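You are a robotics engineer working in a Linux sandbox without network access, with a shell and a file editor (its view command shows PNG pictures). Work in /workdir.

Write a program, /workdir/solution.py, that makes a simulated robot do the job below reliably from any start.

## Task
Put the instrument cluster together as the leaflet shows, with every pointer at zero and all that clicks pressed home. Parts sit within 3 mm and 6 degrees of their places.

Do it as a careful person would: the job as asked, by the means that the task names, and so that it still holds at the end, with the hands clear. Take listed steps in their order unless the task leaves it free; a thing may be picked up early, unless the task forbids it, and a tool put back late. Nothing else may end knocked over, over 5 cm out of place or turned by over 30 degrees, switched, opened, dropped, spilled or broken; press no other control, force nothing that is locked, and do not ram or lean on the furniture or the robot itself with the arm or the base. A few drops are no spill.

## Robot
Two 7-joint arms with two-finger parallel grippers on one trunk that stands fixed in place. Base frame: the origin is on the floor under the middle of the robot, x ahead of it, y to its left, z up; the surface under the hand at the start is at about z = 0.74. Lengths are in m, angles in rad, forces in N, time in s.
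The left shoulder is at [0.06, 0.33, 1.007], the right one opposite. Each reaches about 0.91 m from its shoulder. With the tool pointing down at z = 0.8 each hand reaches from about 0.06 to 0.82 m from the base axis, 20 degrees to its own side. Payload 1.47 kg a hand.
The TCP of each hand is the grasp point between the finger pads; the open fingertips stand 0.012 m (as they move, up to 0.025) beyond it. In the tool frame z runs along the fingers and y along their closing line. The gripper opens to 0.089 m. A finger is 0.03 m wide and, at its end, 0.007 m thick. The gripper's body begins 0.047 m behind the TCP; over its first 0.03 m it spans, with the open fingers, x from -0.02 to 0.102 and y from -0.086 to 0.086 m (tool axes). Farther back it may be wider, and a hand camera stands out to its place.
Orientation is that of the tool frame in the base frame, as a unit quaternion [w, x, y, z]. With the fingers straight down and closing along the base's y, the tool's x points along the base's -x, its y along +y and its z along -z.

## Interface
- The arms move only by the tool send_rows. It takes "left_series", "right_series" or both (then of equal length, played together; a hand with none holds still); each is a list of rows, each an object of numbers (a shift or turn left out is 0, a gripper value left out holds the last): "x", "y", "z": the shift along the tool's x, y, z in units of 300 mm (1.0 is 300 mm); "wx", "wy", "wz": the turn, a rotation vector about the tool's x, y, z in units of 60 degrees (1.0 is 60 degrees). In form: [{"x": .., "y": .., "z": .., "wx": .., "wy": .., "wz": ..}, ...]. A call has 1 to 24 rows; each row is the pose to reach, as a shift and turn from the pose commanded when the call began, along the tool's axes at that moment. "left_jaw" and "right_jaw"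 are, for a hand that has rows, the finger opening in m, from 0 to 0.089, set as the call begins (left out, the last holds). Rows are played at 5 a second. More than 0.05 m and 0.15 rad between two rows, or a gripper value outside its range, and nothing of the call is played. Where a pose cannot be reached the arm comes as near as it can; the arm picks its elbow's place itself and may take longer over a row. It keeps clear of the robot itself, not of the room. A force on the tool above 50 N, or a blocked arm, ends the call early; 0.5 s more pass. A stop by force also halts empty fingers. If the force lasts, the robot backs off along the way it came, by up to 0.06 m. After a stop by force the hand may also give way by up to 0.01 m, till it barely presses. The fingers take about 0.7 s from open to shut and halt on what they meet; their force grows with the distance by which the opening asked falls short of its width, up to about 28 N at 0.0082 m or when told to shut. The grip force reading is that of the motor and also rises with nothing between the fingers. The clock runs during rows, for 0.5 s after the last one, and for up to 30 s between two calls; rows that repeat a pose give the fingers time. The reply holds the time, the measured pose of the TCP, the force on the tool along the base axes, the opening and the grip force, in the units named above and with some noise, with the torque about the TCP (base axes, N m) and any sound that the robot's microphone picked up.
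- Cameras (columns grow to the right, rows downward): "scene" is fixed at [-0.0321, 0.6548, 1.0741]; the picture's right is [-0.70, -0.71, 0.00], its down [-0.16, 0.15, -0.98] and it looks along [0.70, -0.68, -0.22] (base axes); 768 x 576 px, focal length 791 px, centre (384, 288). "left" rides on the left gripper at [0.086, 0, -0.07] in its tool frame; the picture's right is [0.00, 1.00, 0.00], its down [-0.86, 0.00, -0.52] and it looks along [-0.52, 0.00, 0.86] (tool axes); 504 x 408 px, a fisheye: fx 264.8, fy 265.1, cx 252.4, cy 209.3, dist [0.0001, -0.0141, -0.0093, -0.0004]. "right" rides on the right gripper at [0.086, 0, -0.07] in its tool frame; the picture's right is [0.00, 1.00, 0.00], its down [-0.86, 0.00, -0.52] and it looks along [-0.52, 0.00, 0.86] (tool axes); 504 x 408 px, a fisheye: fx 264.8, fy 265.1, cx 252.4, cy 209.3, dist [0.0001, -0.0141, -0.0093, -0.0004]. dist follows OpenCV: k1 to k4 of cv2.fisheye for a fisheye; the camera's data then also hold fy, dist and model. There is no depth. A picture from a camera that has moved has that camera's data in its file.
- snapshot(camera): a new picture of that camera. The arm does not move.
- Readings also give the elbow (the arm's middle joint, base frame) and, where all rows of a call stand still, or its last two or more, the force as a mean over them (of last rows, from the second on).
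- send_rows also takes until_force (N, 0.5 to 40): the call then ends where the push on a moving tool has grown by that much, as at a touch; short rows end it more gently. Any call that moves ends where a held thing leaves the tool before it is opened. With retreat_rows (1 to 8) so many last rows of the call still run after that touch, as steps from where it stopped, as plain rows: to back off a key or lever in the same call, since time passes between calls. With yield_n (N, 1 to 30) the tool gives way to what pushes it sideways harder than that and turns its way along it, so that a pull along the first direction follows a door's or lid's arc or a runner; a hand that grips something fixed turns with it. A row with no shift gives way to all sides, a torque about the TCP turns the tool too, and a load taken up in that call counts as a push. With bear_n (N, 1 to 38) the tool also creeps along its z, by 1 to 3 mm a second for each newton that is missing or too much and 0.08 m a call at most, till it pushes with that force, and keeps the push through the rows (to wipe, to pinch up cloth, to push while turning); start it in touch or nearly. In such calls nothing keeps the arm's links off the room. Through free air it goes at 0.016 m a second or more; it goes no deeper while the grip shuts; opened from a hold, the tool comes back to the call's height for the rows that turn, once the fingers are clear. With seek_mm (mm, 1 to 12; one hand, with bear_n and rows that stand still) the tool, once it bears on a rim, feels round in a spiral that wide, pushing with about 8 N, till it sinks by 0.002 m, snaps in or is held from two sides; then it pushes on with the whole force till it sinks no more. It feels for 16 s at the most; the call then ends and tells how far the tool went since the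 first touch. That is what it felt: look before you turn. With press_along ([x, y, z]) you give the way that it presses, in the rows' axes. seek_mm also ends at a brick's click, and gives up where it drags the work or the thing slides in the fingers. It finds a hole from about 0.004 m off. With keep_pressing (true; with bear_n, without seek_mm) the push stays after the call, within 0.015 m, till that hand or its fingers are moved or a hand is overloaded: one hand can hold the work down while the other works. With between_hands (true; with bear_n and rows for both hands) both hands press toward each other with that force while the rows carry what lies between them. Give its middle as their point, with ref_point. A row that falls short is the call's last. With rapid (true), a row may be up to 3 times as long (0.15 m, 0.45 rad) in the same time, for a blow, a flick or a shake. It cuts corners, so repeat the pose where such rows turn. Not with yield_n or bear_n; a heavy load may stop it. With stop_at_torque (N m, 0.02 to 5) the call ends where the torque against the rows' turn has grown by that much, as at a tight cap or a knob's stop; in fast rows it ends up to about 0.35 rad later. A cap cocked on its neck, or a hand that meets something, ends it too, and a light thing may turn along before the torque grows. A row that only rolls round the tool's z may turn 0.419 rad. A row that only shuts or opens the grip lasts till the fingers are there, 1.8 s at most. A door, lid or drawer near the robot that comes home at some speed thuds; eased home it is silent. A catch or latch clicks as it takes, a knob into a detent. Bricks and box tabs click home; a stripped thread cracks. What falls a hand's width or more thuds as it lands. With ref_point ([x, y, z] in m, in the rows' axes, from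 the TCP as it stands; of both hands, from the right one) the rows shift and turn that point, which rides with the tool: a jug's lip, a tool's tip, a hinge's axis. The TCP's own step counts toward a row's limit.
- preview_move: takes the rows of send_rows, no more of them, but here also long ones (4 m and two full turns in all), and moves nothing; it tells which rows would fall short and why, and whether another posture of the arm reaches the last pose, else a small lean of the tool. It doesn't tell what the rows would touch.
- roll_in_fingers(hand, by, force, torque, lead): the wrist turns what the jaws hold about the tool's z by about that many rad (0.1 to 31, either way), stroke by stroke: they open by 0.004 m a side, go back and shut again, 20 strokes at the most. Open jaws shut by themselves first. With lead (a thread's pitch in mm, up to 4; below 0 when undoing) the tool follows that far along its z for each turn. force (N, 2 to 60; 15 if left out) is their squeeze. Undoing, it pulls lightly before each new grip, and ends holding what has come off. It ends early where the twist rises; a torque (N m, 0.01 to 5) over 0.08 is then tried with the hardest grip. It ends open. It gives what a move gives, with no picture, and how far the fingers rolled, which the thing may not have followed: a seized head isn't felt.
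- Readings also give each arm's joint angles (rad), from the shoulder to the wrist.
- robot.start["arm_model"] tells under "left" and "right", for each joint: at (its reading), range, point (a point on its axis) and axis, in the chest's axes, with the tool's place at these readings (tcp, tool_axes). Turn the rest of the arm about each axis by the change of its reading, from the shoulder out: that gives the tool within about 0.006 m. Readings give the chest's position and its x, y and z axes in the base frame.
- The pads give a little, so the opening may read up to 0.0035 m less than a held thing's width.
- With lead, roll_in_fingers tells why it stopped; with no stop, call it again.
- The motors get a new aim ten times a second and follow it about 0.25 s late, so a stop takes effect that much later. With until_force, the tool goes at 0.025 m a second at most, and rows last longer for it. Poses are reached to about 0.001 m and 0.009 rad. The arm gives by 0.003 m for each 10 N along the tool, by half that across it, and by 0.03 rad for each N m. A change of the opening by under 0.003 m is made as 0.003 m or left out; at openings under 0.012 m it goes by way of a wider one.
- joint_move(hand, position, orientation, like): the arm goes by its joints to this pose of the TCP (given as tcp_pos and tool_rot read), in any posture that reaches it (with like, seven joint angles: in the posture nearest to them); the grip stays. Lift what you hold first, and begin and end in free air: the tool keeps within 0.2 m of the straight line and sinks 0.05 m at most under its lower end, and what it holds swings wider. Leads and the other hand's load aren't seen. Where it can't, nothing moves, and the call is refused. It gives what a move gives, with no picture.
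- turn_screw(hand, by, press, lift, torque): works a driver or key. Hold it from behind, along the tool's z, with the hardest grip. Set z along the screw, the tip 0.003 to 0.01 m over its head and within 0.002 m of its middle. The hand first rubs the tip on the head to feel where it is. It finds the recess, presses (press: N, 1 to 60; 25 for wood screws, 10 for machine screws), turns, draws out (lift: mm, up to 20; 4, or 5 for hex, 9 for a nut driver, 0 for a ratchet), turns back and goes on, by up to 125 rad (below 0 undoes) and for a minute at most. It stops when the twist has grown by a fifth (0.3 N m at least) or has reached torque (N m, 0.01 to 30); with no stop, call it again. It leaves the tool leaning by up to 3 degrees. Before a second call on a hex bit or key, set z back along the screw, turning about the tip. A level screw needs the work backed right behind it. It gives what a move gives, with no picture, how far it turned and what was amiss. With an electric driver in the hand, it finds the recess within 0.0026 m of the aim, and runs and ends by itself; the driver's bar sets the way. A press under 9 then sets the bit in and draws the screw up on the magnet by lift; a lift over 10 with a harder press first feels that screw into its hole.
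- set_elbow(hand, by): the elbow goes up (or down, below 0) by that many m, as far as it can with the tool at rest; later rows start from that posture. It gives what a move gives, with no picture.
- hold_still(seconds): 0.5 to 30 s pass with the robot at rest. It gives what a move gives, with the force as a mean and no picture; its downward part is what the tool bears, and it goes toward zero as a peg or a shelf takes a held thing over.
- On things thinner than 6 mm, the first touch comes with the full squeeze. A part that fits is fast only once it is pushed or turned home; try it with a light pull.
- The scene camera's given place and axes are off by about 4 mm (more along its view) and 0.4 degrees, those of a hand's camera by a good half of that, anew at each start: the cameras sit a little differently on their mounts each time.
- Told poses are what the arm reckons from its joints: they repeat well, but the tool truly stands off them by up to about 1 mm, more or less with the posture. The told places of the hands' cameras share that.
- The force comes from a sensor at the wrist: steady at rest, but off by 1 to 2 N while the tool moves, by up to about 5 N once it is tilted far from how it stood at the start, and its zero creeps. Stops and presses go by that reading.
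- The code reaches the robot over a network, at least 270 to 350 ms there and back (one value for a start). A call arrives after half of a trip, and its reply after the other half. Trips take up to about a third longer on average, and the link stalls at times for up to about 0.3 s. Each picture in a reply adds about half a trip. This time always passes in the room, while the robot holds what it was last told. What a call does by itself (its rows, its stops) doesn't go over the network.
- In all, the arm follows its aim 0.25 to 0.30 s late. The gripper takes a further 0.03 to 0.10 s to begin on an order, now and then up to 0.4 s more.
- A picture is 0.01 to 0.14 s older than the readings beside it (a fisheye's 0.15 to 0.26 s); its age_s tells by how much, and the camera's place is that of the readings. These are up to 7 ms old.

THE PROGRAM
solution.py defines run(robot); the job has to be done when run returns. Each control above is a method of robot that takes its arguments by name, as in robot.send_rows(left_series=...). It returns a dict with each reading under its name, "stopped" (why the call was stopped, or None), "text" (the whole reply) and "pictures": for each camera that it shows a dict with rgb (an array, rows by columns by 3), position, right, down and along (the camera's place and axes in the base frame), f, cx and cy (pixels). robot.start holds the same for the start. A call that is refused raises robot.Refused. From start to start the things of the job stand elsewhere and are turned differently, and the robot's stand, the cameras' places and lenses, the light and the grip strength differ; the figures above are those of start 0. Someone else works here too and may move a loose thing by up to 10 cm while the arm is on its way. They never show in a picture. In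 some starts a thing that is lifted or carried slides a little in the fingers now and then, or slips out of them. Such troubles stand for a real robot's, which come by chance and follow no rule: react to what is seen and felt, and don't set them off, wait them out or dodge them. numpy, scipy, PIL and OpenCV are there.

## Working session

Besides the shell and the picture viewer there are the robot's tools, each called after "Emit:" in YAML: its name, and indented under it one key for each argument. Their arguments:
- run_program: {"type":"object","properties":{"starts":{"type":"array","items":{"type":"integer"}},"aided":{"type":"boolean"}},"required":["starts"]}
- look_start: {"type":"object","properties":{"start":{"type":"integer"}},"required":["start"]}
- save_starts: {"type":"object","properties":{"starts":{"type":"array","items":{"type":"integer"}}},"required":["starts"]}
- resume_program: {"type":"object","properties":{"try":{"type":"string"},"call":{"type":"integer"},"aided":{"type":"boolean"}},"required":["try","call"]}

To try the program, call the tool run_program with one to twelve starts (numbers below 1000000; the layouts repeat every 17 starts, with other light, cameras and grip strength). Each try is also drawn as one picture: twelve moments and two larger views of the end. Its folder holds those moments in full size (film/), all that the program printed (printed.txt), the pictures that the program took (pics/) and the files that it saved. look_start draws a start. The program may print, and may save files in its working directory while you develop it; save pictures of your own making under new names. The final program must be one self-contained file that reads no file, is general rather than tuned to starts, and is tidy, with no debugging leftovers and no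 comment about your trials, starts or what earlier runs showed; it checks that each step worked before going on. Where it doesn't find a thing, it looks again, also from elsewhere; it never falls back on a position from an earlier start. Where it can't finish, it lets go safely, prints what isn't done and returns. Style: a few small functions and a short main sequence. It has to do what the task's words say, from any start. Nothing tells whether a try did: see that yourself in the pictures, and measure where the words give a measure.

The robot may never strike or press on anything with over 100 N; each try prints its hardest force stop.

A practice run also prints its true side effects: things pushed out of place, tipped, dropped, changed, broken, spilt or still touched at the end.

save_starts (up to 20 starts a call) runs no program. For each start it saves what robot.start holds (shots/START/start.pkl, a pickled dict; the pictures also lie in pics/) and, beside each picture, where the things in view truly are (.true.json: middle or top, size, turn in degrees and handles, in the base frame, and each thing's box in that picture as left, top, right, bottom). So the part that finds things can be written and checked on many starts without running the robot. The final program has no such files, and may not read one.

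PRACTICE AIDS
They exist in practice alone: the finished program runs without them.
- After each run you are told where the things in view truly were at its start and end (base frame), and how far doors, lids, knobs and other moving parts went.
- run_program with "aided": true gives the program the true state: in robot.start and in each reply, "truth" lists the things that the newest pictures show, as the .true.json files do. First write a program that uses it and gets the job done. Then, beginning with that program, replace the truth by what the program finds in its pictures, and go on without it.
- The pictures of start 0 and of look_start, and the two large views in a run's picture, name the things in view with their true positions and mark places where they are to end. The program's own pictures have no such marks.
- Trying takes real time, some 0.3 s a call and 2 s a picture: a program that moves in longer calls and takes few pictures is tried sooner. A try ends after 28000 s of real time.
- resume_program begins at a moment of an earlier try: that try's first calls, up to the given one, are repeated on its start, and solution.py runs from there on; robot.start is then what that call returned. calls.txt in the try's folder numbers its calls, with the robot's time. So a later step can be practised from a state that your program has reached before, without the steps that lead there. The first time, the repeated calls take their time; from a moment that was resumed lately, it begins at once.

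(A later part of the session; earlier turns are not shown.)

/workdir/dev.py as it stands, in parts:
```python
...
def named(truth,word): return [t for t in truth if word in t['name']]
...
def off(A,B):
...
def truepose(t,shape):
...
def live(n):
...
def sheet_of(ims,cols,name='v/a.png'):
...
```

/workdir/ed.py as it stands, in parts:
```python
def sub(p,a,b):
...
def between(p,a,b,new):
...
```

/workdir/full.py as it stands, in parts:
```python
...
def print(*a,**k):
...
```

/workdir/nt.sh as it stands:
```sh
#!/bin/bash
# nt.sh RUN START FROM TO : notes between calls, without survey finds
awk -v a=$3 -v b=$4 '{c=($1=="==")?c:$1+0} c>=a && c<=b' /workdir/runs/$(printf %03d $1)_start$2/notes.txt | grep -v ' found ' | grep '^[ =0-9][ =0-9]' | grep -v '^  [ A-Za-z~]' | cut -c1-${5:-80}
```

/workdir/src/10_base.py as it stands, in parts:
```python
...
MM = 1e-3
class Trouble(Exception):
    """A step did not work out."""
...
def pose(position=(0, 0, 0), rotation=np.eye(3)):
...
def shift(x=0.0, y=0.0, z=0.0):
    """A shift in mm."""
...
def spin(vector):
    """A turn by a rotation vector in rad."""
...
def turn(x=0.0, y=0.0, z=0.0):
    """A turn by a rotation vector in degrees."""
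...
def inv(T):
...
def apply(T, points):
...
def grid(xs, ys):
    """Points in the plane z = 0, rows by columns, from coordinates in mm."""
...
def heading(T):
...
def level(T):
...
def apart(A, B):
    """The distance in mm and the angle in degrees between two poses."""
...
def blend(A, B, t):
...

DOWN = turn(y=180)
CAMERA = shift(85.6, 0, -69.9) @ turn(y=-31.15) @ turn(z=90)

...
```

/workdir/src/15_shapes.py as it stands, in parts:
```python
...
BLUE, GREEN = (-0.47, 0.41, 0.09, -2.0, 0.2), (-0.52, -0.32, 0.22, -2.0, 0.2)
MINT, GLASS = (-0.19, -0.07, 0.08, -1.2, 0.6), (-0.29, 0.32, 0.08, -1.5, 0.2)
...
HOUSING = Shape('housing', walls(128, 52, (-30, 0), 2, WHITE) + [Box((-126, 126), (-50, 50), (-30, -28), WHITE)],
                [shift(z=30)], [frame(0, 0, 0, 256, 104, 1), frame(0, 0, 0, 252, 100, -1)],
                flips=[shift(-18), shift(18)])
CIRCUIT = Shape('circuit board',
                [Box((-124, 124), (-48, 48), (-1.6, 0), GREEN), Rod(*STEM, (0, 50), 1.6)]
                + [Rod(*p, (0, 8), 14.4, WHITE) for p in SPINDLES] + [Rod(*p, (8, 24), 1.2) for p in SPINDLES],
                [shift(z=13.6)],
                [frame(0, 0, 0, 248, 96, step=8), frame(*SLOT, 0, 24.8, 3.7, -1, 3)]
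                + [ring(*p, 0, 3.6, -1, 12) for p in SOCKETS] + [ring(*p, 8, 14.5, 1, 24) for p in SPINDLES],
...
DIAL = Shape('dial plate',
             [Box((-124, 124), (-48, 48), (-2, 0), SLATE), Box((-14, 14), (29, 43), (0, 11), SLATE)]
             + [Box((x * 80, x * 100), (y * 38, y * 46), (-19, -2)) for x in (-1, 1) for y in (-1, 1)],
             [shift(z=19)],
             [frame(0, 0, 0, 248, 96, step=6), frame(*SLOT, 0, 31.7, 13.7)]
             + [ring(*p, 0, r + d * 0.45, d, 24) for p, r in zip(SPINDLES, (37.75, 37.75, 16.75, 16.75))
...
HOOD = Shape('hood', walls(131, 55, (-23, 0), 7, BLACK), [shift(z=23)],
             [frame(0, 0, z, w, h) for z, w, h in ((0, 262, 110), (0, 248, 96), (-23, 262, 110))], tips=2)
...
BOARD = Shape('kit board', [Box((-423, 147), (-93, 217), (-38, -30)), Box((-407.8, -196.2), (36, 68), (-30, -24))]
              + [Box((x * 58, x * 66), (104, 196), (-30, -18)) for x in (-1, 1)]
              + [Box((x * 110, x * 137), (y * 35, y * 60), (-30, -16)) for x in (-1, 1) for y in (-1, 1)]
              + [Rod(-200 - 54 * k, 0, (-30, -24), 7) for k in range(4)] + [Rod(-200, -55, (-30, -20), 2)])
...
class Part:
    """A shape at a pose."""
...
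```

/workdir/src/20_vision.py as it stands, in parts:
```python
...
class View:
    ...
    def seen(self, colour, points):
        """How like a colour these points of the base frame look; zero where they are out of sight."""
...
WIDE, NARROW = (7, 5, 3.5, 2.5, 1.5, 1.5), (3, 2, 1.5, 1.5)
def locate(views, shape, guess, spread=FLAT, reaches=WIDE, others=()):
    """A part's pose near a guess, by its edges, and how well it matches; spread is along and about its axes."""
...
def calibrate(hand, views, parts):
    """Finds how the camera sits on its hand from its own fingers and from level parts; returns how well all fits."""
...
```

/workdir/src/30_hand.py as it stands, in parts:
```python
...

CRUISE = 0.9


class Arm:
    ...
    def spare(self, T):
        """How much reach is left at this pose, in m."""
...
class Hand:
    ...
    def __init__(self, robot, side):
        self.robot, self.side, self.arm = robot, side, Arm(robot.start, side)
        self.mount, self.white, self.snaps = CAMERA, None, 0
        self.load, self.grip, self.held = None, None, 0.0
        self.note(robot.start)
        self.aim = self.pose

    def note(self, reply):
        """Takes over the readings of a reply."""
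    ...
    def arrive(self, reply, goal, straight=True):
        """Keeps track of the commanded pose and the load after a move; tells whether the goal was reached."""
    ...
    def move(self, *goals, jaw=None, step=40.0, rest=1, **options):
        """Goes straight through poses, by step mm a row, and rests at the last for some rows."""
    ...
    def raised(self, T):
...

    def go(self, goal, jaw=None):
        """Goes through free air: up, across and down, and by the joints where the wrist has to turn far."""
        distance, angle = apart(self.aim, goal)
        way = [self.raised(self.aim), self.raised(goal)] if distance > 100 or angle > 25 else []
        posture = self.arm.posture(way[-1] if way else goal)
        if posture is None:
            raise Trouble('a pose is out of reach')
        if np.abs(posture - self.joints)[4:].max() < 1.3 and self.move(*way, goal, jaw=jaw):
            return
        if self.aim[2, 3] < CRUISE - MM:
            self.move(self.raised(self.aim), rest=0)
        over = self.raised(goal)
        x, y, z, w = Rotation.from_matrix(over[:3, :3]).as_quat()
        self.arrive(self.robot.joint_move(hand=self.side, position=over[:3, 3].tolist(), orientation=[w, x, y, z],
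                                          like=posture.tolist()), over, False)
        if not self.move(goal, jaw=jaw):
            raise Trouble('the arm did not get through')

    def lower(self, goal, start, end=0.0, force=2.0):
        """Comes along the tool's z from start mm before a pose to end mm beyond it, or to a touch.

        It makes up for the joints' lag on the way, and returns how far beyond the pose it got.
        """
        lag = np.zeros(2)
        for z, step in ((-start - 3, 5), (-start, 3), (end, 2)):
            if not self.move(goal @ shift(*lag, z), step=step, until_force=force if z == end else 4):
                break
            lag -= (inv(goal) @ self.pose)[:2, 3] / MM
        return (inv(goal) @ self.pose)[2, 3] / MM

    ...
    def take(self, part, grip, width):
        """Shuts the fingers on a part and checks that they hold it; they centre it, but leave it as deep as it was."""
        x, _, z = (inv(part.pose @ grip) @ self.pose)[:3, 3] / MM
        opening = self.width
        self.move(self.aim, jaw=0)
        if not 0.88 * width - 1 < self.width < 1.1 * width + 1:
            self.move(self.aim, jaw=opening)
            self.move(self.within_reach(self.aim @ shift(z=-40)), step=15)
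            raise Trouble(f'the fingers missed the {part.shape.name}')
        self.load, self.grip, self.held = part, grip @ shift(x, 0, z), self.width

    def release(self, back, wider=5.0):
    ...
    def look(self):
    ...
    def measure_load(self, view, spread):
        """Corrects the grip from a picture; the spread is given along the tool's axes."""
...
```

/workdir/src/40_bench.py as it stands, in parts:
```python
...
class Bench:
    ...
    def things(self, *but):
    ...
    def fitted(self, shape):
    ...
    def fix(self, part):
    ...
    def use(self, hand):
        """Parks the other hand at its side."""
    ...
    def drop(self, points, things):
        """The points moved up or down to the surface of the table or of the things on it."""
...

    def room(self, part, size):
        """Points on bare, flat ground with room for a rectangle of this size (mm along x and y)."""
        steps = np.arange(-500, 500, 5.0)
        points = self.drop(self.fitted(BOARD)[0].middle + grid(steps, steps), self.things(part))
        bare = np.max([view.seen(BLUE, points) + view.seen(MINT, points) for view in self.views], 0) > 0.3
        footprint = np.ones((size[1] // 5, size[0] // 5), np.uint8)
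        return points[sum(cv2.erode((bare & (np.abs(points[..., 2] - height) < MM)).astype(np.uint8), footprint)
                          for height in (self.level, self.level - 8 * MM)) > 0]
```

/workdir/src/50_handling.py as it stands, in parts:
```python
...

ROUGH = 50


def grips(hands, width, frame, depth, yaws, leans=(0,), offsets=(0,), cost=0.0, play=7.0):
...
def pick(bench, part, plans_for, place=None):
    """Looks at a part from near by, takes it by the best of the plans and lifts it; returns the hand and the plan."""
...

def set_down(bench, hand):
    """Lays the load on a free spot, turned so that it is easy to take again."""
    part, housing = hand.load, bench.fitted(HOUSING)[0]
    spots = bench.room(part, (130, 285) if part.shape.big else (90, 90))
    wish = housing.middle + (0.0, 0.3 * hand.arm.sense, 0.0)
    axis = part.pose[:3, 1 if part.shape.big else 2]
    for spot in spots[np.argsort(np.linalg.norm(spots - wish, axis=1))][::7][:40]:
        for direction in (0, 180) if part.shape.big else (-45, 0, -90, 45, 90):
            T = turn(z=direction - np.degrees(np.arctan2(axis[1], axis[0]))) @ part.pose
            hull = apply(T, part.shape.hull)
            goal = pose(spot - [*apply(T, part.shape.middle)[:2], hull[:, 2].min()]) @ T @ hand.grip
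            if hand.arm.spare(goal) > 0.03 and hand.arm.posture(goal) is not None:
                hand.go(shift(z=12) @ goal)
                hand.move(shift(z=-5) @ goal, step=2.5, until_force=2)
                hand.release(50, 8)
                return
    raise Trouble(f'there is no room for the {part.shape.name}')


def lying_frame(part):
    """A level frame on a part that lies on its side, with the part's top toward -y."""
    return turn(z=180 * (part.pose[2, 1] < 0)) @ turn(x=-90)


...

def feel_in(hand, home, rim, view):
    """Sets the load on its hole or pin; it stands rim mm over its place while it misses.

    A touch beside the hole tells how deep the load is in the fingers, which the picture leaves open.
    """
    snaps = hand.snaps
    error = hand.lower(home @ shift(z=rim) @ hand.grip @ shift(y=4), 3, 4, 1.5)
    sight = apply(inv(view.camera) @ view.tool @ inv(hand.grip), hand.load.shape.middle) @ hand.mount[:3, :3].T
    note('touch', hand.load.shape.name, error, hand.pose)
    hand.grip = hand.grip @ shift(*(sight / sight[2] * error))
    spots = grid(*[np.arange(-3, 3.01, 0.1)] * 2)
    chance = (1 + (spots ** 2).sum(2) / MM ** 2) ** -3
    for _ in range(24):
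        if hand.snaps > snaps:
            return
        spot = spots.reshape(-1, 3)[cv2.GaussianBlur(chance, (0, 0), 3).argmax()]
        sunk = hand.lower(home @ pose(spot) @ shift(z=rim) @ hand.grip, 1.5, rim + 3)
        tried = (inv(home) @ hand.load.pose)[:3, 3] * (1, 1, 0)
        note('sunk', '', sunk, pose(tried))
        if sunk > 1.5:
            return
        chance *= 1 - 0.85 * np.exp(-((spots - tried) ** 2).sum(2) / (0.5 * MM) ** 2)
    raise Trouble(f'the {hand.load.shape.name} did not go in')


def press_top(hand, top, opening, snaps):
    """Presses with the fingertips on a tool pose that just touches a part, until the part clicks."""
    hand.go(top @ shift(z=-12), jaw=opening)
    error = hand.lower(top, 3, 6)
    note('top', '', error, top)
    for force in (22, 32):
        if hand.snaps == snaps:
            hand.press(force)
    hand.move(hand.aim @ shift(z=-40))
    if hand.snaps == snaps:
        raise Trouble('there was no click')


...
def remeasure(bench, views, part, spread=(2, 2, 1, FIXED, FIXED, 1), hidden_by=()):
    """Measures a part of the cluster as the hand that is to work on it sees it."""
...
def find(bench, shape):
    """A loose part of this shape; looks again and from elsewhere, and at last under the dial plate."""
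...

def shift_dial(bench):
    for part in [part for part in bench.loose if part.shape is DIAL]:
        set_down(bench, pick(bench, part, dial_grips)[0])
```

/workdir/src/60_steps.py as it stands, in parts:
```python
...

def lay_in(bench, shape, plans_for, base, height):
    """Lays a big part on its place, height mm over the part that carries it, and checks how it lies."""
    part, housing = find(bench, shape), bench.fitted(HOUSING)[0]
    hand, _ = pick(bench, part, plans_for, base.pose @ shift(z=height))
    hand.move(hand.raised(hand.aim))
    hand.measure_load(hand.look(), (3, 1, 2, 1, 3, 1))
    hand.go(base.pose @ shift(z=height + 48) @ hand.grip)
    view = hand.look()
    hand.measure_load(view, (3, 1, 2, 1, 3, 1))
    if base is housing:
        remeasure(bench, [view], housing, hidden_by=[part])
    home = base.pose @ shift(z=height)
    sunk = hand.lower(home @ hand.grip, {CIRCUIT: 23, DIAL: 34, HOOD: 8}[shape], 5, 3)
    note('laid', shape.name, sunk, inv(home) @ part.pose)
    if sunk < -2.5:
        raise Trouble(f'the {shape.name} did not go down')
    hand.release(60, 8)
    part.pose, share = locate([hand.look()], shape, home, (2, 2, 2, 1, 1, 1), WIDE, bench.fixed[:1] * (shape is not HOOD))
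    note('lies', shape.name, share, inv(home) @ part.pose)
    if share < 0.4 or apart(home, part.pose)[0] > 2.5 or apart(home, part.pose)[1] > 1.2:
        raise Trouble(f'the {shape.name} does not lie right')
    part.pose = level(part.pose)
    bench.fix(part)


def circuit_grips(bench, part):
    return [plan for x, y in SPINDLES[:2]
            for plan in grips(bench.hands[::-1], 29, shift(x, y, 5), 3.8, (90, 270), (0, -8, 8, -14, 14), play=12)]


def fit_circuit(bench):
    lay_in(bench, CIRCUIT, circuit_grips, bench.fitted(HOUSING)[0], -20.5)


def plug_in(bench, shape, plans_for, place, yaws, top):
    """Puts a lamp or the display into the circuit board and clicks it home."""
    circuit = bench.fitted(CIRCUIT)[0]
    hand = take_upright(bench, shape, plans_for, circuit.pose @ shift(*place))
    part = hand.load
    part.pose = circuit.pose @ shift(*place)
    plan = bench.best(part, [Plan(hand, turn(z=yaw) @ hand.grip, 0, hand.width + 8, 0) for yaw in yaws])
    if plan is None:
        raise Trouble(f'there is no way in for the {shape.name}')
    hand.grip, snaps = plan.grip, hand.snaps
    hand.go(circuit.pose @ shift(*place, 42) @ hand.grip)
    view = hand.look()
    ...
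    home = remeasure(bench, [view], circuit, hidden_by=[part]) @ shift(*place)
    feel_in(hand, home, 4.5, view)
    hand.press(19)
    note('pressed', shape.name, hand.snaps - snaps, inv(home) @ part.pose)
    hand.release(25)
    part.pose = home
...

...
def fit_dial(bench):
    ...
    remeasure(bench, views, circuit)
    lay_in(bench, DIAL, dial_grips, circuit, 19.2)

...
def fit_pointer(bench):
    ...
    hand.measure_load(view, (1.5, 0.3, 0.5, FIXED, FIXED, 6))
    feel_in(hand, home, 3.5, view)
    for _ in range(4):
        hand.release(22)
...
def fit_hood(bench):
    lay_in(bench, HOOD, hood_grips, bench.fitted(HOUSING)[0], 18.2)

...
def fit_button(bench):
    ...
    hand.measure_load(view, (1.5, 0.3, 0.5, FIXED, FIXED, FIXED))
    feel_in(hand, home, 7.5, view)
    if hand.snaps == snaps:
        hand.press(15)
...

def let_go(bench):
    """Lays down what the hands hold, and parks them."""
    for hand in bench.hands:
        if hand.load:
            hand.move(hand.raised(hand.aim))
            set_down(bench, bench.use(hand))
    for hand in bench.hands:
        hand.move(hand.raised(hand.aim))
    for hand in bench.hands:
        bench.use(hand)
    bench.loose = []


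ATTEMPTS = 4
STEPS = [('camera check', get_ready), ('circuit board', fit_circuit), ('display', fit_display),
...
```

```bash
cd /workdir && cat > t20.py <<'E'
from dev import *
for r in ('22:0','22:7','22:10','21:0','21:3'):
    try: V,h=live(r)
    except Exception as e: print(r,e); continue
    T=[t for v in V.values() for t in (v.truth or []) if 'yaw' in t]
    H=truepose(named(T,'housing')[0],HOUSING); H[2,3]=.778
    for side in ('left','right'):
        W=[V[c] for c in sorted(V) if c<21 and V[c].side==side][-2:]
        P=[Part(HOUSING,H),Part(CIRCUIT,H@shift(0,150,-16.4))]
        calibrate(h[side],W,P)
        print(r,side,off(H,P[0].pose)[[0,1,2,5]],off(H@shift(0,150,-16.4),P[1].pose)[[0,1,2,5]],off(CAMERA,h[side].mount))
E
OMP_NUM_THREADS=1 python3 t20.py; ls runs | tail -8
```

```text
22:0 left [-0.28  0.53  0.31  0.03] [-0.52  0.24 -0.28  0.05] [ 0.67  1.11 -5.76  0.01  0.12  0.24]
22:0 right [-0.15  0.46  0.65 -0.09] [ 0.14  0.16  0.56 -0.09] [ 0.6  -0.89 -0.31 -0.22  0.05 -0.11]
22:7 left [-0.5  -1.07 -1.41 -0.07] [-0.5  -1.34 -2.38 -0.06] [ 1.79  0.9   3.58 -0.02 -0.07 -0.03]
22:7 right [ 0.35  0.57 -0.3  -0.05] [ 0.72  0.23 -1.07 -0.09] [ 2.76 -3.53 -2.51  0.09 -0.36 -0.03]
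22:10 left [ 0.36 -0.01 -0.5   0.16] [-0.63 -0.39 -1.94  0.18] [-1.43  0.74 -2.42 -0.05  0.12 -0.06]
22:10 right [ 0.16  0.33 -0.04 -0.01] [-0.02  0.   -0.44  0.09] [1.18 0.15 3.94 0.16 0.17 0.06]
21:0 left [-0.5   0.56  0.2   0.01] [-0.61  0.22 -0.15  0.01] [ 0.79  1.05 -5.75 -0.    0.09  0.3 ]
21:0 right [-0.4   0.33  0.61 -0.14] [-0.04  0.08  0.54 -0.11] [ 0.35 -0.74 -0.35 -0.16  0.16 -0.12]
21:3 left [-0.4  -0.02 -0.45 -0.09] [-0.21 -0.35 -1.39 -0.14] [ 1.36 -0.3  -0.44  0.22 -0.03  0.05]
21:3 right [ 0.29  0.4  -0.23 -0.  ] [ 0.15  0.16 -0.46  0.04] [-1.69 -1.12 -3.03 -0.01 -0.02 -0.16]
019_start0
020_start0
020_start3
021_start0
021_start3
022_start0
022_start10
022_start7
```

```bash
cd /workdir && python3 - <<'E'
from ed import *
sub('src/10_base.py','''DOWN = turn(y=180)
''','''def sweep(A, B, roll):
    """Poses from A to B that turn about their own z the way round that comes nearest to roll (rad)."""
    D = inv(A) @ B
    twist = np.arctan2(D[1, 0] - D[0, 1], D[0, 0] + D[1, 1])
    twist += 2 * np.pi * round((roll - twist) / (2 * np.pi))
    return [blend(A, B @ spin((0, 0, -twist)), t) @ spin((0, 0, twist * t)) for t in np.linspace(0, 1, 4)]


DOWN = turn(y=180)
''')
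sub('src/30_hand.py','CRUISE = 0.9\n','CRUISE = 0.875\n')
between('src/30_hand.py','    def go(self','    def lower(','''    def go(self, goal, jaw=None):
        """Goes through free air: up, across and down, and by the joints if the arm cannot follow."""
        posture, over = self.arm.posture(goal), self.raised(goal)
        if posture is None:
            raise Trouble('a pose is out of reach')
        (distance, angle), roll = apart(self.aim, goal), self.arm.sense * (self.joints[6] - posture[6])
        way = sweep(self.raised(self.aim), over, roll) if distance > 100 or angle > 25 or abs(roll) > 2 else []
        if self.move(*way, goal, jaw=jaw):
            return
        note('joints', self.side, 0, self.pose)
        self.move(self.raised(self.aim))
        x, y, z, w = Rotation.from_matrix(over[:3, :3]).as_quat()
        self.arrive(self.robot.joint_move(hand=self.side, position=over[:3, 3].tolist(), orientation=[w, x, y, z],
                                          like=posture.tolist()), over, False)
        if not self.move(goal, jaw=jaw):
            raise Trouble('the arm did not get through')

''')
sub('src/30_hand.py',"self.load, self.grip, self.held = None, None, 0.0","self.load, self.grip, self.held, self.origin = None, None, 0.0, None")
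sub('src/30_hand.py',"self.load, self.grip, self.held = part, grip @ shift(x, 0, z), self.width","self.load, self.grip, self.held, self.origin = part, grip @ shift(x, 0, z), self.width, part.pose")
between('src/50_handling.py','def set_down(','def lying_frame','''def lay(hand, place):
    """Lays the load down at a pose, by touch."""
    hand.go(shift(z=14) @ place @ hand.grip)
    hand.move(shift(z=-5) @ place @ hand.grip, step=2.5, until_force=2)
    hand.release(50, 8)


def set_down(bench, hand):
    """Lays a small load on a free spot, turned so that it is easy to take again, and a big one where it came from."""
    part = hand.load
    spots = [] if part.shape.big else bench.room(part, bench.fitted(HOUSING)[0].middle + (0, 0.3 * hand.arm.sense, 0))
    for spot in spots:
        for direction in (-45, 0, -90, 45, 90):
            T = turn(z=direction - np.degrees(np.arctan2(part.pose[1, 2], part.pose[0, 2]))) @ part.pose
            T = pose(spot - [*apply(T, part.shape.middle)[:2], apply(T, part.shape.hull)[:, 2].min()]) @ T
            if hand.arm.spare(T @ hand.grip) > 0.03 and hand.arm.posture(T @ hand.grip) is not None:
                return lay(hand, T)
    lay(hand, hand.origin)


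''')
between('src/40_bench.py','    def room(',None,'''    def room(self, part, wish):
        """Points on bare, flat ground with room for the fingers, those near a wish first."""
        steps = np.arange(-500, 500, 5.0)
        points = self.drop(self.fitted(BOARD)[0].middle + grid(steps, steps), self.things(part))
        bare = np.max([view.seen(BLUE, points) + view.seen(MINT, points) for view in self.views], 0) > 0.3
        points = points[sum(cv2.erode((bare & (np.abs(points[..., 2] - height) < MM)).astype(np.uint8), np.ones((18, 18)))
                            for height in (self.level, self.level - 8 * MM)) > 0]
        return points[np.argsort(np.linalg.norm(points - wish, axis=1))][:280:7]
''')
between('src/50_handling.py','def feel_in(','def press_top','''def sound(hand, home, rim, view):
    """A touch beside the hole, rim mm over the load's place, tells how deep it is in the fingers.

    The picture leaves that open: it only tells the line of sight on which the load lies.
    """
    error = hand.lower(home @ shift(z=rim) @ hand.grip @ shift(y=4), 3, 4, 1.5)
    sight = apply(inv(view.camera) @ view.tool @ inv(hand.grip), hand.load.shape.middle) @ hand.mount[:3, :3].T
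    note('touch', hand.load.shape.name, error, hand.pose)
    hand.grip = hand.grip @ shift(*(sight / sight[2] * error))


def feel_in(hand, home, rim, inside, play=0.4):
    """Lowers the load from rim mm over its place till it is less than inside mm over it.

    Where it stands up earlier, the likeliest spot that is left is tried next; play is the room that it has, in mm.
    """
    snaps, spots = hand.snaps, grid(*[np.arange(-3, 3.01, 0.1)] * 2)
    chance = (1 + (spots ** 2).sum(2) / MM ** 2) ** -3
    for _ in range(24):
        spot = spots.reshape(-1, 3)[cv2.GaussianBlur(chance, (0, 0), 7.5 * play).argmax()]
        rim = -hand.lower(home @ pose(spot) @ hand.grip, rim + 1.5, 3)
        tried = (inv(home) @ hand.load.pose)[:3, 3] * (1, 1, 0)
        note('over', '', rim, inv(home) @ hand.load.pose)
        if rim < inside or hand.snaps > snaps:
            return
        chance *= 1 - 0.85 * np.exp(-((spots - tried) ** 2).sum(2) / (1.25 * play * MM) ** 2)
        if hand.load.shape.big:
            hand.measure_load(hand.look(), SLIDE)
    raise Trouble(f'the {hand.load.shape.name} did not go in')


''')
sub('src/50_handling.py','ROUGH = 50\n','ROUGH = 50\nSLIDE = (3, 1, 2, 1, 3, 1)\n')
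between('src/50_handling.py','def shift_dial(',None,'''def shift_dial(bench):
    """Moves the dial plate to where the circuit board lay."""
    for part in [part for part in bench.loose if part.shape is DIAL]:
        place = bench.fitted(HOUSING)[0].pose @ shift(0, 150, -11) @ turn(z=180)
        if abs(heading(inv(place) @ part.pose)) > 100:
            place = place @ turn(z=180)
        lay(pick(bench, part, dial_grips, place)[0], place)
''')
between('src/60_steps.py','def lay_in(','def circuit_grips','''def lay_in(bench, shape, plans_for, base, height, rim):
    """Lays a big part on its place, height mm over the part that carries it, and checks how it lies."""
    part, housing = find(bench, shape), bench.fitted(HOUSING)[0]
    hand, _ = pick(bench, part, plans_for, base.pose @ shift(z=height))
    hand.move(hand.raised(hand.aim))
    hand.measure_load(hand.look(), SLIDE)
    for over in (48, rim + 8):
        hand.go(base.pose @ shift(z=height + over) @ hand.grip)
        view = hand.look()
        hand.measure_load(view, SLIDE)
        if base is housing and over == 48:
            remeasure(bench, [view], housing, hidden_by=[part])
    home = base.pose @ shift(z=height)
    feel_in(hand, home, rim, 2, 0.9)
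    hand.release(60, 8)
    part.pose, share = locate([hand.look()], shape, home, (2, 2, 2, 1, 1, 1), WIDE, bench.fixed[:1] * (shape is not HOOD))
    note('lies', shape.name, share, inv(home) @ part.pose)
    if share < 0.4 or apart(home, part.pose)[0] > 2.5 or apart(home, part.pose)[1] > 1.2:
        raise Trouble(f'the {shape.name} does not lie right')
    part.pose = level(part.pose)
    bench.fix(part)


''')
sub('src/60_steps.py',"bench.fitted(HOUSING)[0], -20.5)","bench.fitted(HOUSING)[0], -20.5, 22.1)")
sub('src/60_steps.py',"dial_grips, circuit, 19.2)","dial_grips, circuit, 19.2, 33)")
sub('src/60_steps.py',"bench.fitted(HOUSING)[0], 18.2)","bench.fitted(HOUSING)[0], 18.2, 6)")
sub('src/60_steps.py',"    feel_in(hand, home, 4.5, view)\n","    sound(hand, home, 4.5, view)\n    feel_in(hand, home, 4.5, 3)\n")
sub('src/60_steps.py',"    feel_in(hand, home, 3.5, view)\n","    sound(hand, home, 3.5, view)\n    feel_in(hand, home, 3.5, 2)\n")
sub('src/60_steps.py',"    feel_in(hand, home, 7.5, view)\n","    sound(hand, home, 7.5, view)\n    if hand.snaps == snaps:\n        feel_in(hand, home, 7.5, 6)\n")
between('src/60_steps.py','def let_go(','ATTEMPTS','''def let_go(bench):
    """Lays down what the hands hold, and parks them; what is loose has to be looked for anew."""
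    for action in (lambda hand: hand.move(hand.raised(hand.aim)),
                   lambda hand: hand.load and set_down(bench, bench.use(hand)), bench.use):
        for hand in bench.hands:
            try:
                action(hand)
            except (Trouble, hand.robot.Refused) as trouble:
                print(trouble)
    bench.loose = []


''')
E
echo "TRIES=2; SKIP=(2,3,4,5,6)" > x.py; ./mk.sh full.py x.py
```

```text
(no output)
```

Emit:
run_program:
  starts: [0,3,7]
  aided: true

```text
start 0: the program ran to its end; ended at 696 s after 360 calls; force stops 0; side effects: ic lens on the floor; picture: runs/023_start0/film.png
truly, at the start (base frame, m): cluster circuit board middle [0.653, -0.08, 0.786], turned -90.0 degrees; dial plate middle [0.653, 0.205, 0.763], turned -90.0 degrees; blue dial lamp middle [0.532, 0.091, 0.754], turned -98.0 degrees; blue dial lamp middle [0.734, 0.271, 0.746], turned -10.0 degrees; mileage display middle [0.534, 0.339, 0.756], turned 18.0 degrees; long orange pointer middle [0.494, 0.129, 0.759], turned -90.0 degrees; long orange pointer middle [0.494, 0.237, 0.759], turned -90.0 degrees; short orange pointer middle [0.5, 0.177, 0.759], turned -90.0 degrees; short orange pointer middle [0.5, 0.285, 0.759], turned -90.0 degrees; black cluster hood middle [0.487, -0.408, 0.759], turned -96.0 degrees; clear cluster lens middle [0.634, -0.424, 0.763], turned -96.0 degrees; red trip button middle [0.42, -0.009, 0.754], turned -32.0 degrees; cluster housing middle [0.503, -0.08, 0.763], turned -90.0 degrees; wide blue kit board middle [0.565, 0.058, 0.75], turned -90.0 degrees; small blue kit board middle [0.554, -0.415, 0.753], turned -96.0 degrees
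truly, at the end (base frame, m): cluster circuit board middle [0.523, -0.09, 0.787], turned -91.0 degrees; dial plate middle [0.522, -0.09, 0.778], turned -91.0 degrees; blue dial lamp middle [0.552, 0.08, 0.754], turned -94.0 degrees; blue dial lamp middle [0.793, 0.124, 0.746], turned -27.0 degrees; blue dial lamp middle [0.753, 0.215, 0.746], turned -150.0 degrees; blue dial lamp middle [0.748, 0.27, 0.746], turned 175.0 degrees; mileage display middle [0.541, 0.326, 0.756], turned 21.0 degrees; long orange pointer middle [0.52, -0.129, 0.789], turned -90.0 degrees; long orange pointer middle [0.522, -0.033, 0.789], turned -90.0 degrees; short orange pointer middle [0.518, -0.192, 0.789], turned -91.0 degrees; black cluster hood middle [0.523, -0.091, 0.789], turned -91.0 degrees; red trip button middle [0.44, -0.025, 0.754], turned -31.0 degrees; small blue kit board middle [0.554, -0.415, 0.753], turned -96.0 degrees
323 button: the button cannot be reached
356 button: the button cannot be reached
360 Not done: button
360 cpu 78

start 3: the program ran to its end; ended at 744 s after 389 calls; force stops 0; side effects: none; picture: runs/023_start3/film.png
truly, at the start (base frame, m): cluster circuit board middle [0.603, 0.02, 0.786], turned -90.0 degrees; dial plate middle [0.603, 0.305, 0.763], turned -90.0 degrees; blue dial lamp middle [0.486, 0.197, 0.754], turned -3.0 degrees; blue dial lamp middle [0.706, 0.236, 0.746], turned -56.0 degrees; blue dial lamp middle [0.534, 0.293, 0.754], turned -40.0 degrees; blue dial lamp middle [0.53, 0.054, 0.754], turned 32.0 degrees; mileage display middle [0.416, 0.402, 0.756], turned -61.0 degrees; long orange pointer middle [0.444, 0.229, 0.759], turned -90.0 degrees; long orange pointer middle [0.444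, 0.337, 0.759], turned -90.0 degrees; short orange pointer middle [0.45, 0.277, 0.759], turned -90.0 degrees; short orange pointer middle [0.45, 0.385, 0.759], turned -90.0 degrees; black cluster hood middle [0.447, -0.323, 0.759], turned -86.0 degrees; clear cluster lens middle [0.594, -0.313, 0.763], turned -86.0 degrees; red trip button middle [0.68, 0.147, 0.746], turned -93.0 degrees; wide blue kit board middle [0.515, 0.158, 0.75], turned -90.0 degrees; cluster housing middle [0.453, 0.02, 0.763], turned -90.0 degrees
truly, at the end (base frame, m): cluster circuit board middle [0.454, 0.02, 0.782], turned -90.0 degrees; dial plate middle [0.454, 0.02, 0.773], turned -90.0 degrees; blue dial lamp middle [0.486, 0.196, 0.754], turned -71.0 degrees; blue dial lamp middle [0.706, 0.236, 0.746], turned -56.0 degrees; blue dial lamp middle [0.534, 0.292, 0.754], turned -126.0 degrees; blue dial lamp middle [0.531, 0.054, 0.754], turned -34.0 degrees; mileage display middle [0.416, 0.402, 0.756], turned -61.0 degrees; long orange pointer middle [0.451, -0.02, 0.783], turned -89.0 degrees; long orange pointer middle [0.451, 0.076, 0.783], turned -89.0 degrees; short orange pointer middle [0.449, 0.127, 0.783], turned -89.0 degrees; short orange pointer middle [0.449, -0.083, 0.783], turned -89.0 degrees; black cluster hood middle [0.454, 0.02, 0.785], turned -90.0 degrees; clear cluster lens middle [0.594, -0.313, 0.763], turned -86.0 degrees; red trip button middle [0.68, 0.147, 0.746], turned -93.0 degrees; small blue kit board middle [0.514, -0.319, 0.753], turned -86.0 degrees; wide blue kit board middle [0.515, 0.158, 0.75], turned -90.0 degrees
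242 pointer: the short pointer did not go in
363 lens: the lens is no longer there
386 lens: the lens is no longer there
389 Not done: lens, button
389 cpu 106

start 7: the program ran to its end; ended at 757 s after 369 calls; force stops 0; side effects: none; picture: runs/023_start7/film.png
truly, at the start (base frame, m): cluster circuit board middle [0.603, -0.08, 0.786], turned -90.0 degrees; dial plate middle [0.684, 0.259, 0.759], turned 20.0 degrees; blue dial lamp middle [0.372, 0.037, 0.754], turned -124.0 degrees; blue dial lamp middle [0.648, 0.112, 0.754], turned -91.0 degrees; blue dial lamp middle [0.37, 0.085, 0.754], turned -8.0 degrees; blue dial lamp middle [0.413, 0.289, 0.754], turned 3.0 degrees; mileage display middle [0.465, 0.349, 0.754], turned -112.0 degrees; long orange pointer middle [0.444, 0.129, 0.759], turned -90.0 degrees; long orange pointer middle [0.444, 0.237, 0.759], turned -90.0 degrees; short orange pointer middle [0.45, 0.177, 0.759], turned -90.0 degrees; short orange pointer middle [0.45, 0.285, 0.759], turned -90.0 degrees; black cluster hood middle [0.424, -0.519, 0.759], turned 88.0 degrees; clear cluster lens middle [0.593, -0.403, 0.763], turned -81.0 degrees; red trip button middle [0.494, 0.102, 0.754], turned 171.0 degrees; cluster housing middle [0.453, -0.08, 0.763], turned -90.0 degrees; wide blue kit board middle [0.515, 0.058, 0.75], turned -90.0 degrees
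truly, at the end (base frame, m): cluster circuit board middle [0.453, -0.081, 0.782], turned -90.0 degrees; dial plate middle [0.453, -0.081, 0.773], turned -90.0 degrees; blue dial lamp middle [0.372, 0.037, 0.754], turned -124.0 degrees; blue dial lamp middle [0.648, 0.112, 0.754], turned -91.0 degrees; blue dial lamp middle [0.37, 0.085, 0.754], turned -8.0 degrees; blue dial lamp middle [0.413, 0.289, 0.754], turned 3.0 degrees; mileage display middle [0.465, 0.349, 0.754], turned -112.0 degrees; long orange pointer middle [0.45, -0.121, 0.783], turned -90.0 degrees; long orange pointer middle [0.45, -0.025, 0.783], turned -90.0 degrees; short orange pointer middle [0.448, -0.183, 0.783], turned -90.0 degrees; short orange pointer middle [0.448, 0.027, 0.783], turned -90.0 degrees; black cluster hood middle [0.453, -0.081, 0.785], turned 90.0 degrees; clear cluster lens middle [0.459, -0.081, 0.799], turned -89.0 degrees; red trip button middle [0.494, 0.102, 0.754], turned 171.0 degrees; small blue kit board middle [0.514, -0.416, 0.753], turned -81.0 degrees; return label middle [0.7, 0.66, 0.815], turned -90.0 degrees
292 lens: there was no click
366 lens: no lens is to be seen
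369 Not done: lens, button
369 cpu 141
```

```bash
cd /workdir && ./nt.sh 23 0 34 330 70 | grep -v plan
```

```text
 35 inspect circuit board 0.82 653.3 -79.7 762.3 -90.1 0.4
 37 still circuit board 0.75 0.3 -0.1 -0.2 0 0 0
 44 in hand circuit board 0.83 -0.2 0 -0.2 0 0 0.1
 46 in hand circuit board 0.88 0 0 0.1 0 0 0
 46 remeasure housing 0.71 -0.1 0.2 -0.4 0 0 0.1
 48 in hand circuit board 0.84 0 0 0 0 0 0
 51 over  0.71 -0.7 -0.1 0.9 -0.2 -0.2 0
 54 lies circuit board 0.94 -0.4 -0.2 0.3 0.1 0.1 0.1
== dial plate (call 54, cpu 51)
 60 remeasure circuit board 0.85 -0.9 0.2 -1.1 0 0 0
 65 inspect dial plate 0.93 653.7 205.6 767.2 -90 0
 67 still dial plate 0.94 0.4 -0.4 -0.1 0 0 0
 74 in hand dial plate 0.98 0.1 0 0.2 0 0 0
 76 in hand dial plate 0.88 0 0 0 0 0 0
 78 in hand dial plate 0.89 0 0 0 0 0 0
 81 over  0.33 0.7 0.5 0.3 0 0 -0.1
 84 lies dial plate 0.85 0.6 0.4 0.3 0.2 -0.2 -0.1
== pointer (call 84, cpu 52)
 88 inspect long pointer 0.79 502.9 228.6 763.2 134.8 0
 90 still long pointer 0.91 -0.5 -0.3 0 0 0 0.2
 97 in hand long pointer 0.58 -1.2 -0.2 -0.1 0 0 0.8
100 touch long pointer -1.74 507 -34.9 812 -44.4 180
103 over  3.30 -0.4 -0.1 3.3 0 0 -0.1
106 over  1.80 0.6 -0.1 1.8 0 0 -0.1
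109 needle long pointer 0.81 -0.7 0.4 0.8 0 0 0.1
113 top  -1.05 509.3 -30.3 813 -44.3 180
118 needle long pointer 0.81 -0.8 0 -0.2 0 0 0.6
== pointer (call 118, cpu 53)
122 inspect long pointer 0.86 503 120.8 763.3 134.7 0
124 still long pointer 0.82 -1 -0.3 0 0 0 0.5
131 in hand long pointer 0.55 -1.8 -0.1 -0.1 0 0 0.8
134 touch long pointer -1.36 507.4 -131 810.9 -44.5 179.9
137 over  1.30 0.2 -0.3 1.3 0 0.1 -0.2
140 needle long pointer 0.76 -0.8 0 0.8 0 0 2.9
148 needle long pointer 0.70 -0.8 -0.1 0.7 0 0 0.9
152 top  -1.25 509.2 -126.3 813 -45.1 180
157 needle long pointer 0.72 -1.1 -0.3 -0.2 0 0 1
== pointer (call 157, cpu 54)
161 inspect short pointer 0.80 503.2 282.8 762.9 135.6 0
163 still short pointer 0.88 -0.4 0.4 0 0 0 -0.3
170 in hand short pointer 0.50 -0.9 0 -0.1 0 0 1.6
173 touch short pointer -1.26 499.3 22.4 809.7 -43.4 180
176 over  -0.90 -0.3 -0.3 -0.9 0 0 0
179 needle short pointer 0.69 -1 -0.2 0.8 0 0 2.2
183 top  -1.05 501.4 26.7 813 -43.4 180
188 needle short pointer 0.76 -1.1 -0.2 -0.3 0 0 1
== pointer (call 188, cpu 55)
192 inspect short pointer 0.80 503 174.5 763.4 135.6 0
194 still short pointer 0.83 -0.5 -0.1 0 0 0 -0.1
201 in hand short pointer 0.50 -1.6 -0.1 0 0 0 1.4
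204 touch short pointer -1.90 499.1 -187.3 810.7 -43.9 179.7
207 over  1.00 0.2 -0.2 1 0 -0.3 -0.2
210 needle short pointer 0.67 -1 -0.3 0.8 0 0 0.8
214 top  -1.25 501.1 -183.3 813 -43.7 180
219 needle short pointer 0.78 -1.4 0.4 -0.3 0 0 -0.5
== hood (call 219, cpu 56)
224 inspect hood 0.83 487 -407.9 771.4 -96.4 0.1
226 still hood 0.75 0.6 -0.4 -0.2 0 0 0
233 in hand hood 1.00 0.2 -0.1 0.6 -0.4 -0.2 0.1
235 in hand hood 0.95 0 0 0.1 0 0 0
235 remeasure housing 0.93 0.2 1.3 -1.4 0 0 -0.1
237 in hand hood 0.93 -0.1 0.2 0 0.1 0.1 -0.1
240 over  4.17 0 -0.5 4 -0.2 0.2 0.2
241 in hand hood 1.00 0.1 -0.2 -0.3 -0.2 -0.1 0.1
244 over  2.95 -0.2 -1 3 0 0.1 0.1
245 in hand hood 0.99 0 0 0.5 -0.1 0 0
248 over  3.10 -0.2 -0.2 3.2 0.1 0.2 0
249 in hand hood 0.97 0 0 -0.1 0.1 0 0
252 over  4.69 0.1 0.3 4.6 -0.1 0.2 0
253 in hand hood 0.99 0 0.2 -0.6 0.5 0 0
256 over  5.30 -0.4 0.6 5.4 0.1 0.2 0
257 in hand hood 0.97 0.1 0 0.2 0.1 -0.1 0.1
260 over  3.43 0.6 -0.7 3.3 -0.2 0.1 0.2
261 in hand hood 0.99 0 0.1 0.4 -0.1 0.1 0
264 over  5.17 0.4 0.3 5.2 0 0.1 0.4
265 in hand hood 0.98 0 0 -0.2 0.2 -0.1 0
268 over  3.93 -1.2 -0.7 3.8 -0.1 0.1 0.4
269 in hand hood 0.97 0.1 -0.2 -0.3 -0.4 -0.2 0
272 over  5.53 1.4 0.2 5.3 -0.3 0.2 0.2
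273 in hand hood 0.98 0 0 0.2 0 -0.1 0
276 over  5.67 -1.3 1.2 5.5 -0.2 0 0.4
277 in hand hood 0.96 0 -0.1 0.3 -0.1 -0.1 0
280 over  5.51 -0.1 1.4 5.5 -0.1 -0.1 0.4
281 in hand hood 0.96 -0.1 0.1 -0.3 0.4 0 -0.1
284 over  1.15 0.3 -1.4 1.2 0.1 -0.1 0.3
287 lies hood 0.94 0.8 -1.2 1.1 0.1 -0.1 0.3
== lens (call 287, cpu 57)
291 inspect lens 0.51 633.9 -423.4 768.8 -96.1 0
295 still lens 0.62 0.6 0.6 0 0 0 -0.4
297 squeeze 0.0 0.96 634.4 -424 768.9 -96.5 0
298 squeeze 1.0 2.97 634.4 -424 768.9 -96.5 0
299 squeeze 2.0 4.21 634.4 -424 768.9 -96.5 0
300 carry  -3.40 -0.4 -0.2 -1.2 0.1 0.2 -0.1
301 carry  -3.65 -0.3 -0.9 -1.6 0 0.2 -0.1
302 carry  -4.45 0.2 -2.2 -1.7 -0.4 -0.1 -0.3
303 carry  -4.35 0 -1.7 -1.1 -0.4 0 -0.2
304 lens over 0.20 3.9 -4.8 25 -0.4 0 2.8
306 lens down 0.00 -3.9 3 11.2 0 -0.1 -3.1
312 top  -7.46 503.4 -80.6 826.1 0 180
317 lens snaps 1.00 503.4 -80.6 798.4 -90 0
== button (call 317, cpu 58)
323 inspect button 0.96 420.5 -8.3 757.6 0 0
323 !! button: the button cannot be reached
== button (call 327, cpu 59)
```

View /workdir/runs/023_start0/film.png

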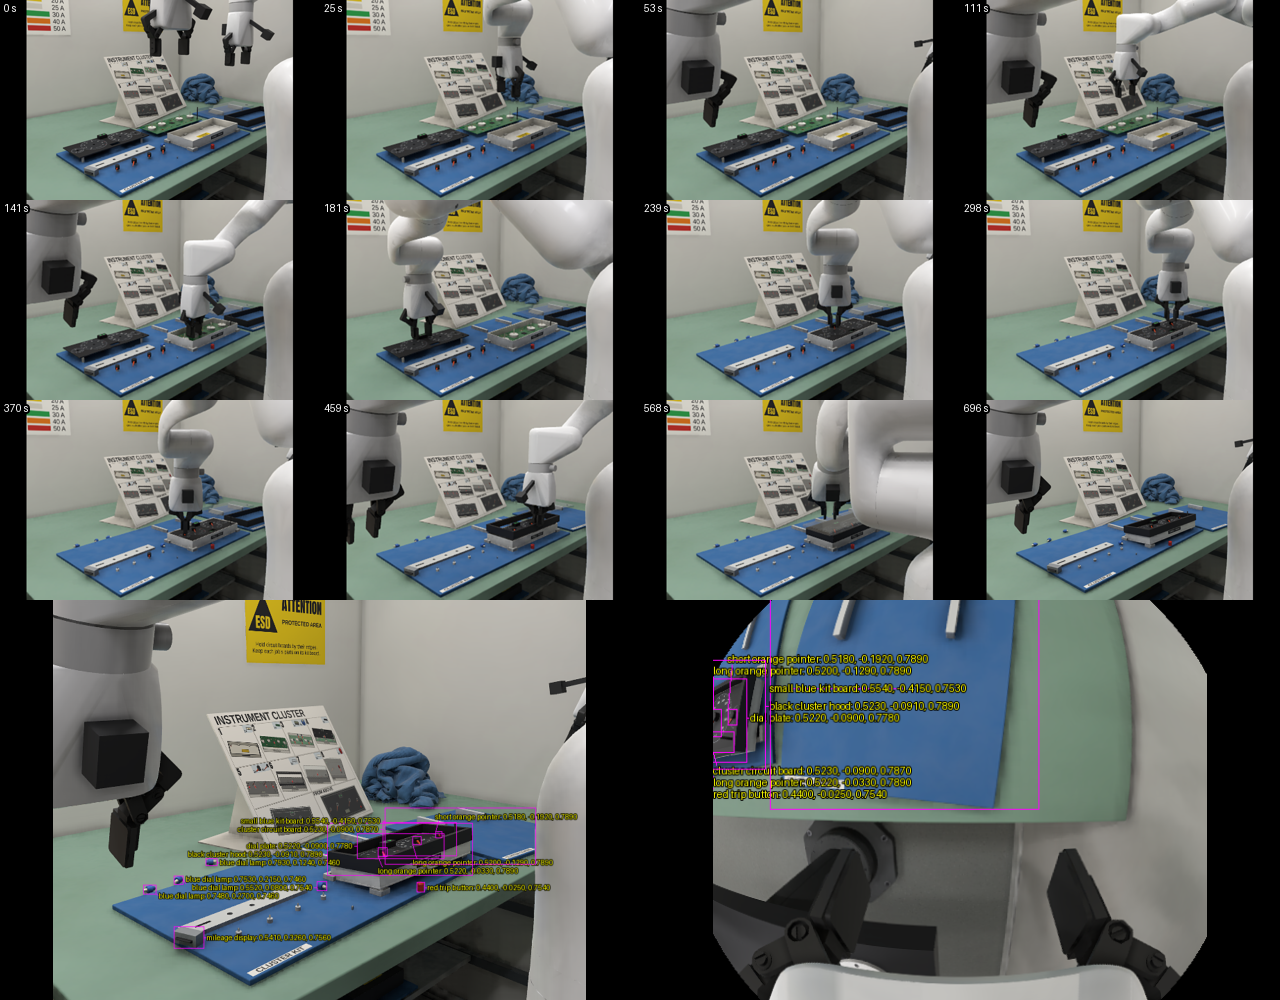

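```bash
cd /workdir && python3 calls.py 23:0 300 318 | cut -c1-190; ./nt.sh 23 7 235 295 70 | grep -v plan;  ./nt.sh 23 3 335 365 70; python3 - <<'E'
from dev import *
ims=[]
for r,cs in (('23:0',(291,304)),('23:7',None)):
    V,h=live(r)
    if cs is None:
        print([c for c in V if 250<c<293]); cs=[c for c in V if 250<c<293][-3::2]
    for c in cs: ims.append(cv2.resize(V[c].rgb[::-1,::-1].astype(np.uint8),None,fx=1.5,fy=1.5,interpolation=cv2.INTER_CUBIC))
sheet_of(ims,2)
E
```

```text
300 send_ l n7 [584.0, -272.9, 791.3] w20.3 F[-0.2, 3.1, -0.8] r n7 [617.2, -563.5, 800.1] w0.0 F[0.2, -3.7, 0.1]  t550   
301 send_ l n7 [584.4, -273.2, 851.1] w20.3 F[-0.6, 3.3, -0.8] r n7 [616.5, -563.5, 859.2] w0.0 F[0.5, -4.0, 0.3]  t553   
302 send_ l n20 [435.5, 63.5, 851.9] w20.3 F[-1.0, 4.1, -0.8] r n20 [499.8, -221.6, 859.9] w0.0 F[1.0, -4.8, -0.2]  t558   
303 send_ l n3 [435.3, 63.5, 833.4] w20.3 F[-0.8, 3.9, -0.8] r n3 [500.5, -221.5, 841.3] w0.0 F[0.7, -4.8, 0.0]  t559   
304 snaps camera=right t0   
305 send_ l n7 [447.3, 70.1, 825.1] w20.3 F[-0.8, 4.0, -0.8] r n7 [498.6, -217.7, 833.3] w0.0 F[0.7, -4.8, -0.1]  t562   
306 send_ l n12 [447.0, 70.0, 819.3] w20.3 F[-0.7, 3.3, -0.5] r n12 [498.1, -217.3, 827.8] w0.0 F[0.4, -4.0, 1.4] uf=2.5 t564 stopped in row 5 (right hand): the force on the to  
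307 send_ l n5 [442.0, 76.1, 819.8] w20.0 F[-0.3, -0.3, -0.4] r n5 [498.8, -224.0, 828.6] w0.0 F[0.2, -0.6, 0.7]  t566   
308 send_ l n5 [442.2, 75.5, 879.7] w20.0 F[-0.2, -0.4, -0.2] r n5 [499.3, -223.8, 889.0] w0.0 F[0.0, -0.7, 0.9]  t568   
309 send_ l n15 [393.4, 499.0, 945.1] w20.0 F[-0.1, 0.0, -0.2]  t572   
310 send_ r n9 [500.9, -80.2, 839.2] w0.0 F[0.0, -0.3, 0.3] jaw=0.0 t575   
311 send_ r n3 [501.5, -80.4, 833.7] w0.0 F[0.0, -0.2, 0.7] uf=4 t576   
312 send_ r n3 [501.7, -80.4, 833.6] w0.0 F[0.4, -0.5, 1.1] uf=4 t578 stopped in row 3 (right hand): the force on the to  
313 send_ r n16 [501.4, -80.3, 833.5] w0.0 F[-0.8, -1.3, 3.8] uf=22 t581 stopped in row 12 (right hand): the force on the t  
314 send_ r n2 [501.0, -80.7, 833.6] w0.0 F[1.1, 0.6, 3.1]  t582   
315 send_ r n23 [500.1, -81.2, 833.2] w0.0 F[-1.2, -1.5, 4.7] uf=32 t587 stopped in row 17 (right hand): the force on the t snap 
316 send_ r n2 [500.1, -81.1, 833.1] w0.0 F[-0.1, -0.4, 3.9]  t588   
317 send_ r n3 [499.9, -81.3, 872.2] w0.0 F[0.1, -0.3, 1.1]  t590   
318 send_ r n15 [390.7, -500.8, 944.9] w0.0 F[0.2, -0.5, 0.3]  t594   
238 inspect hood 0.85 423.3 -519.2 770.3 -92 0
240 still hood 0.80 0.6 0.1 -0.2 0 0 0.1
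247 in hand hood 0.97 -0.1 -0.1 0.3 -0.2 0.3 0
249 in hand hood 0.86 -0.1 0.1 -0.2 0.1 0 -0.1
249 remeasure housing 0.96 0.1 0.3 -0.1 0 0 -0.1
251 in hand hood 0.98 0.1 0 0 0 -0.1 0.1
254 over  0.87 0.6 -0.7 0.7 -0.1 -0.2 -0.3
257 lies hood 0.94 0.4 -0.4 -0.2 0.3 0.1 -0.1
== lens (call 257, cpu 55)
261 inspect lens 0.54 592.7 -404.2 767 -80.8 0
265 still lens 0.55 -0.1 0.1 0 0 0 -0.1
267 squeeze 0.0 0.18 592.8 -404.1 767.1 -80.9 0
268 squeeze 1.0 1.01 592.8 -404.1 767.1 -80.9 0
269 squeeze 2.0 2.81 592.8 -404.1 767.1 -80.9 0
270 squeeze 3.0 5.16 592.8 -404.1 767.1 -80.9 0
271 carry  -3.85 -0.8 0.5 -0.3 -0.1 0 0
272 carry  -3.15 -1.4 0 -0.2 -0.1 0.1 0
273 carry  -3.80 -2.4 1.4 -2.4 0 -0.1 -0.1
274 carry  -3.75 -3 0.6 -1.9 -0.1 -0.1 -0.1
275 lens over 0.44 -3.6 -0.6 24.1 -0.1 -0.1 0.6
277 lens down 0.00 -0.5 2.1 16.9 -0.3 0.3 -0.7
281 joints left 0.00 380.7 457.9 930.9 37.1 160.2
287 top  -6.27 453.8 -80.7 824.6 -0.1 180
292 !! lens: there was no click
== lens (call 295, cpu 56)
336 inspect hood 0.81 446.5 -323.8 769.6 -86 0.4
336 plan right 1.25 395.1 -327.4 783 94 179.6
338 still hood 0.76 -0.3 0.1 0.4 0 0 0
345 in hand hood 0.98 0 -0.1 -0.1 0.1 0 0
347 in hand hood 0.83 -0.1 0.2 0 0.1 0 -0.1
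347 remeasure housing 0.98 0.2 0.5 0 0 0 0
349 in hand hood 0.95 0 0 0.2 -0.1 0 0
352 over  2.40 0.2 -0.2 2.5 0.1 -0.1 0
353 in hand hood 0.90 0.1 -0.2 -0.3 0 0 0.1
356 over  -0.19 0.2 -0.4 0 0.2 0 -0.2
359 lies hood 0.90 0.3 -0.5 -0.1 0 0.2 0
== lens (call 359, cpu 85)
363 inspect lens 0.49 594.1 -313.8 767.8 -86.2 0
363 !! lens: the lens is no longer there
== lens (call 366, cpu 86)
[251, 257, 259, 261, 265, 275]
```

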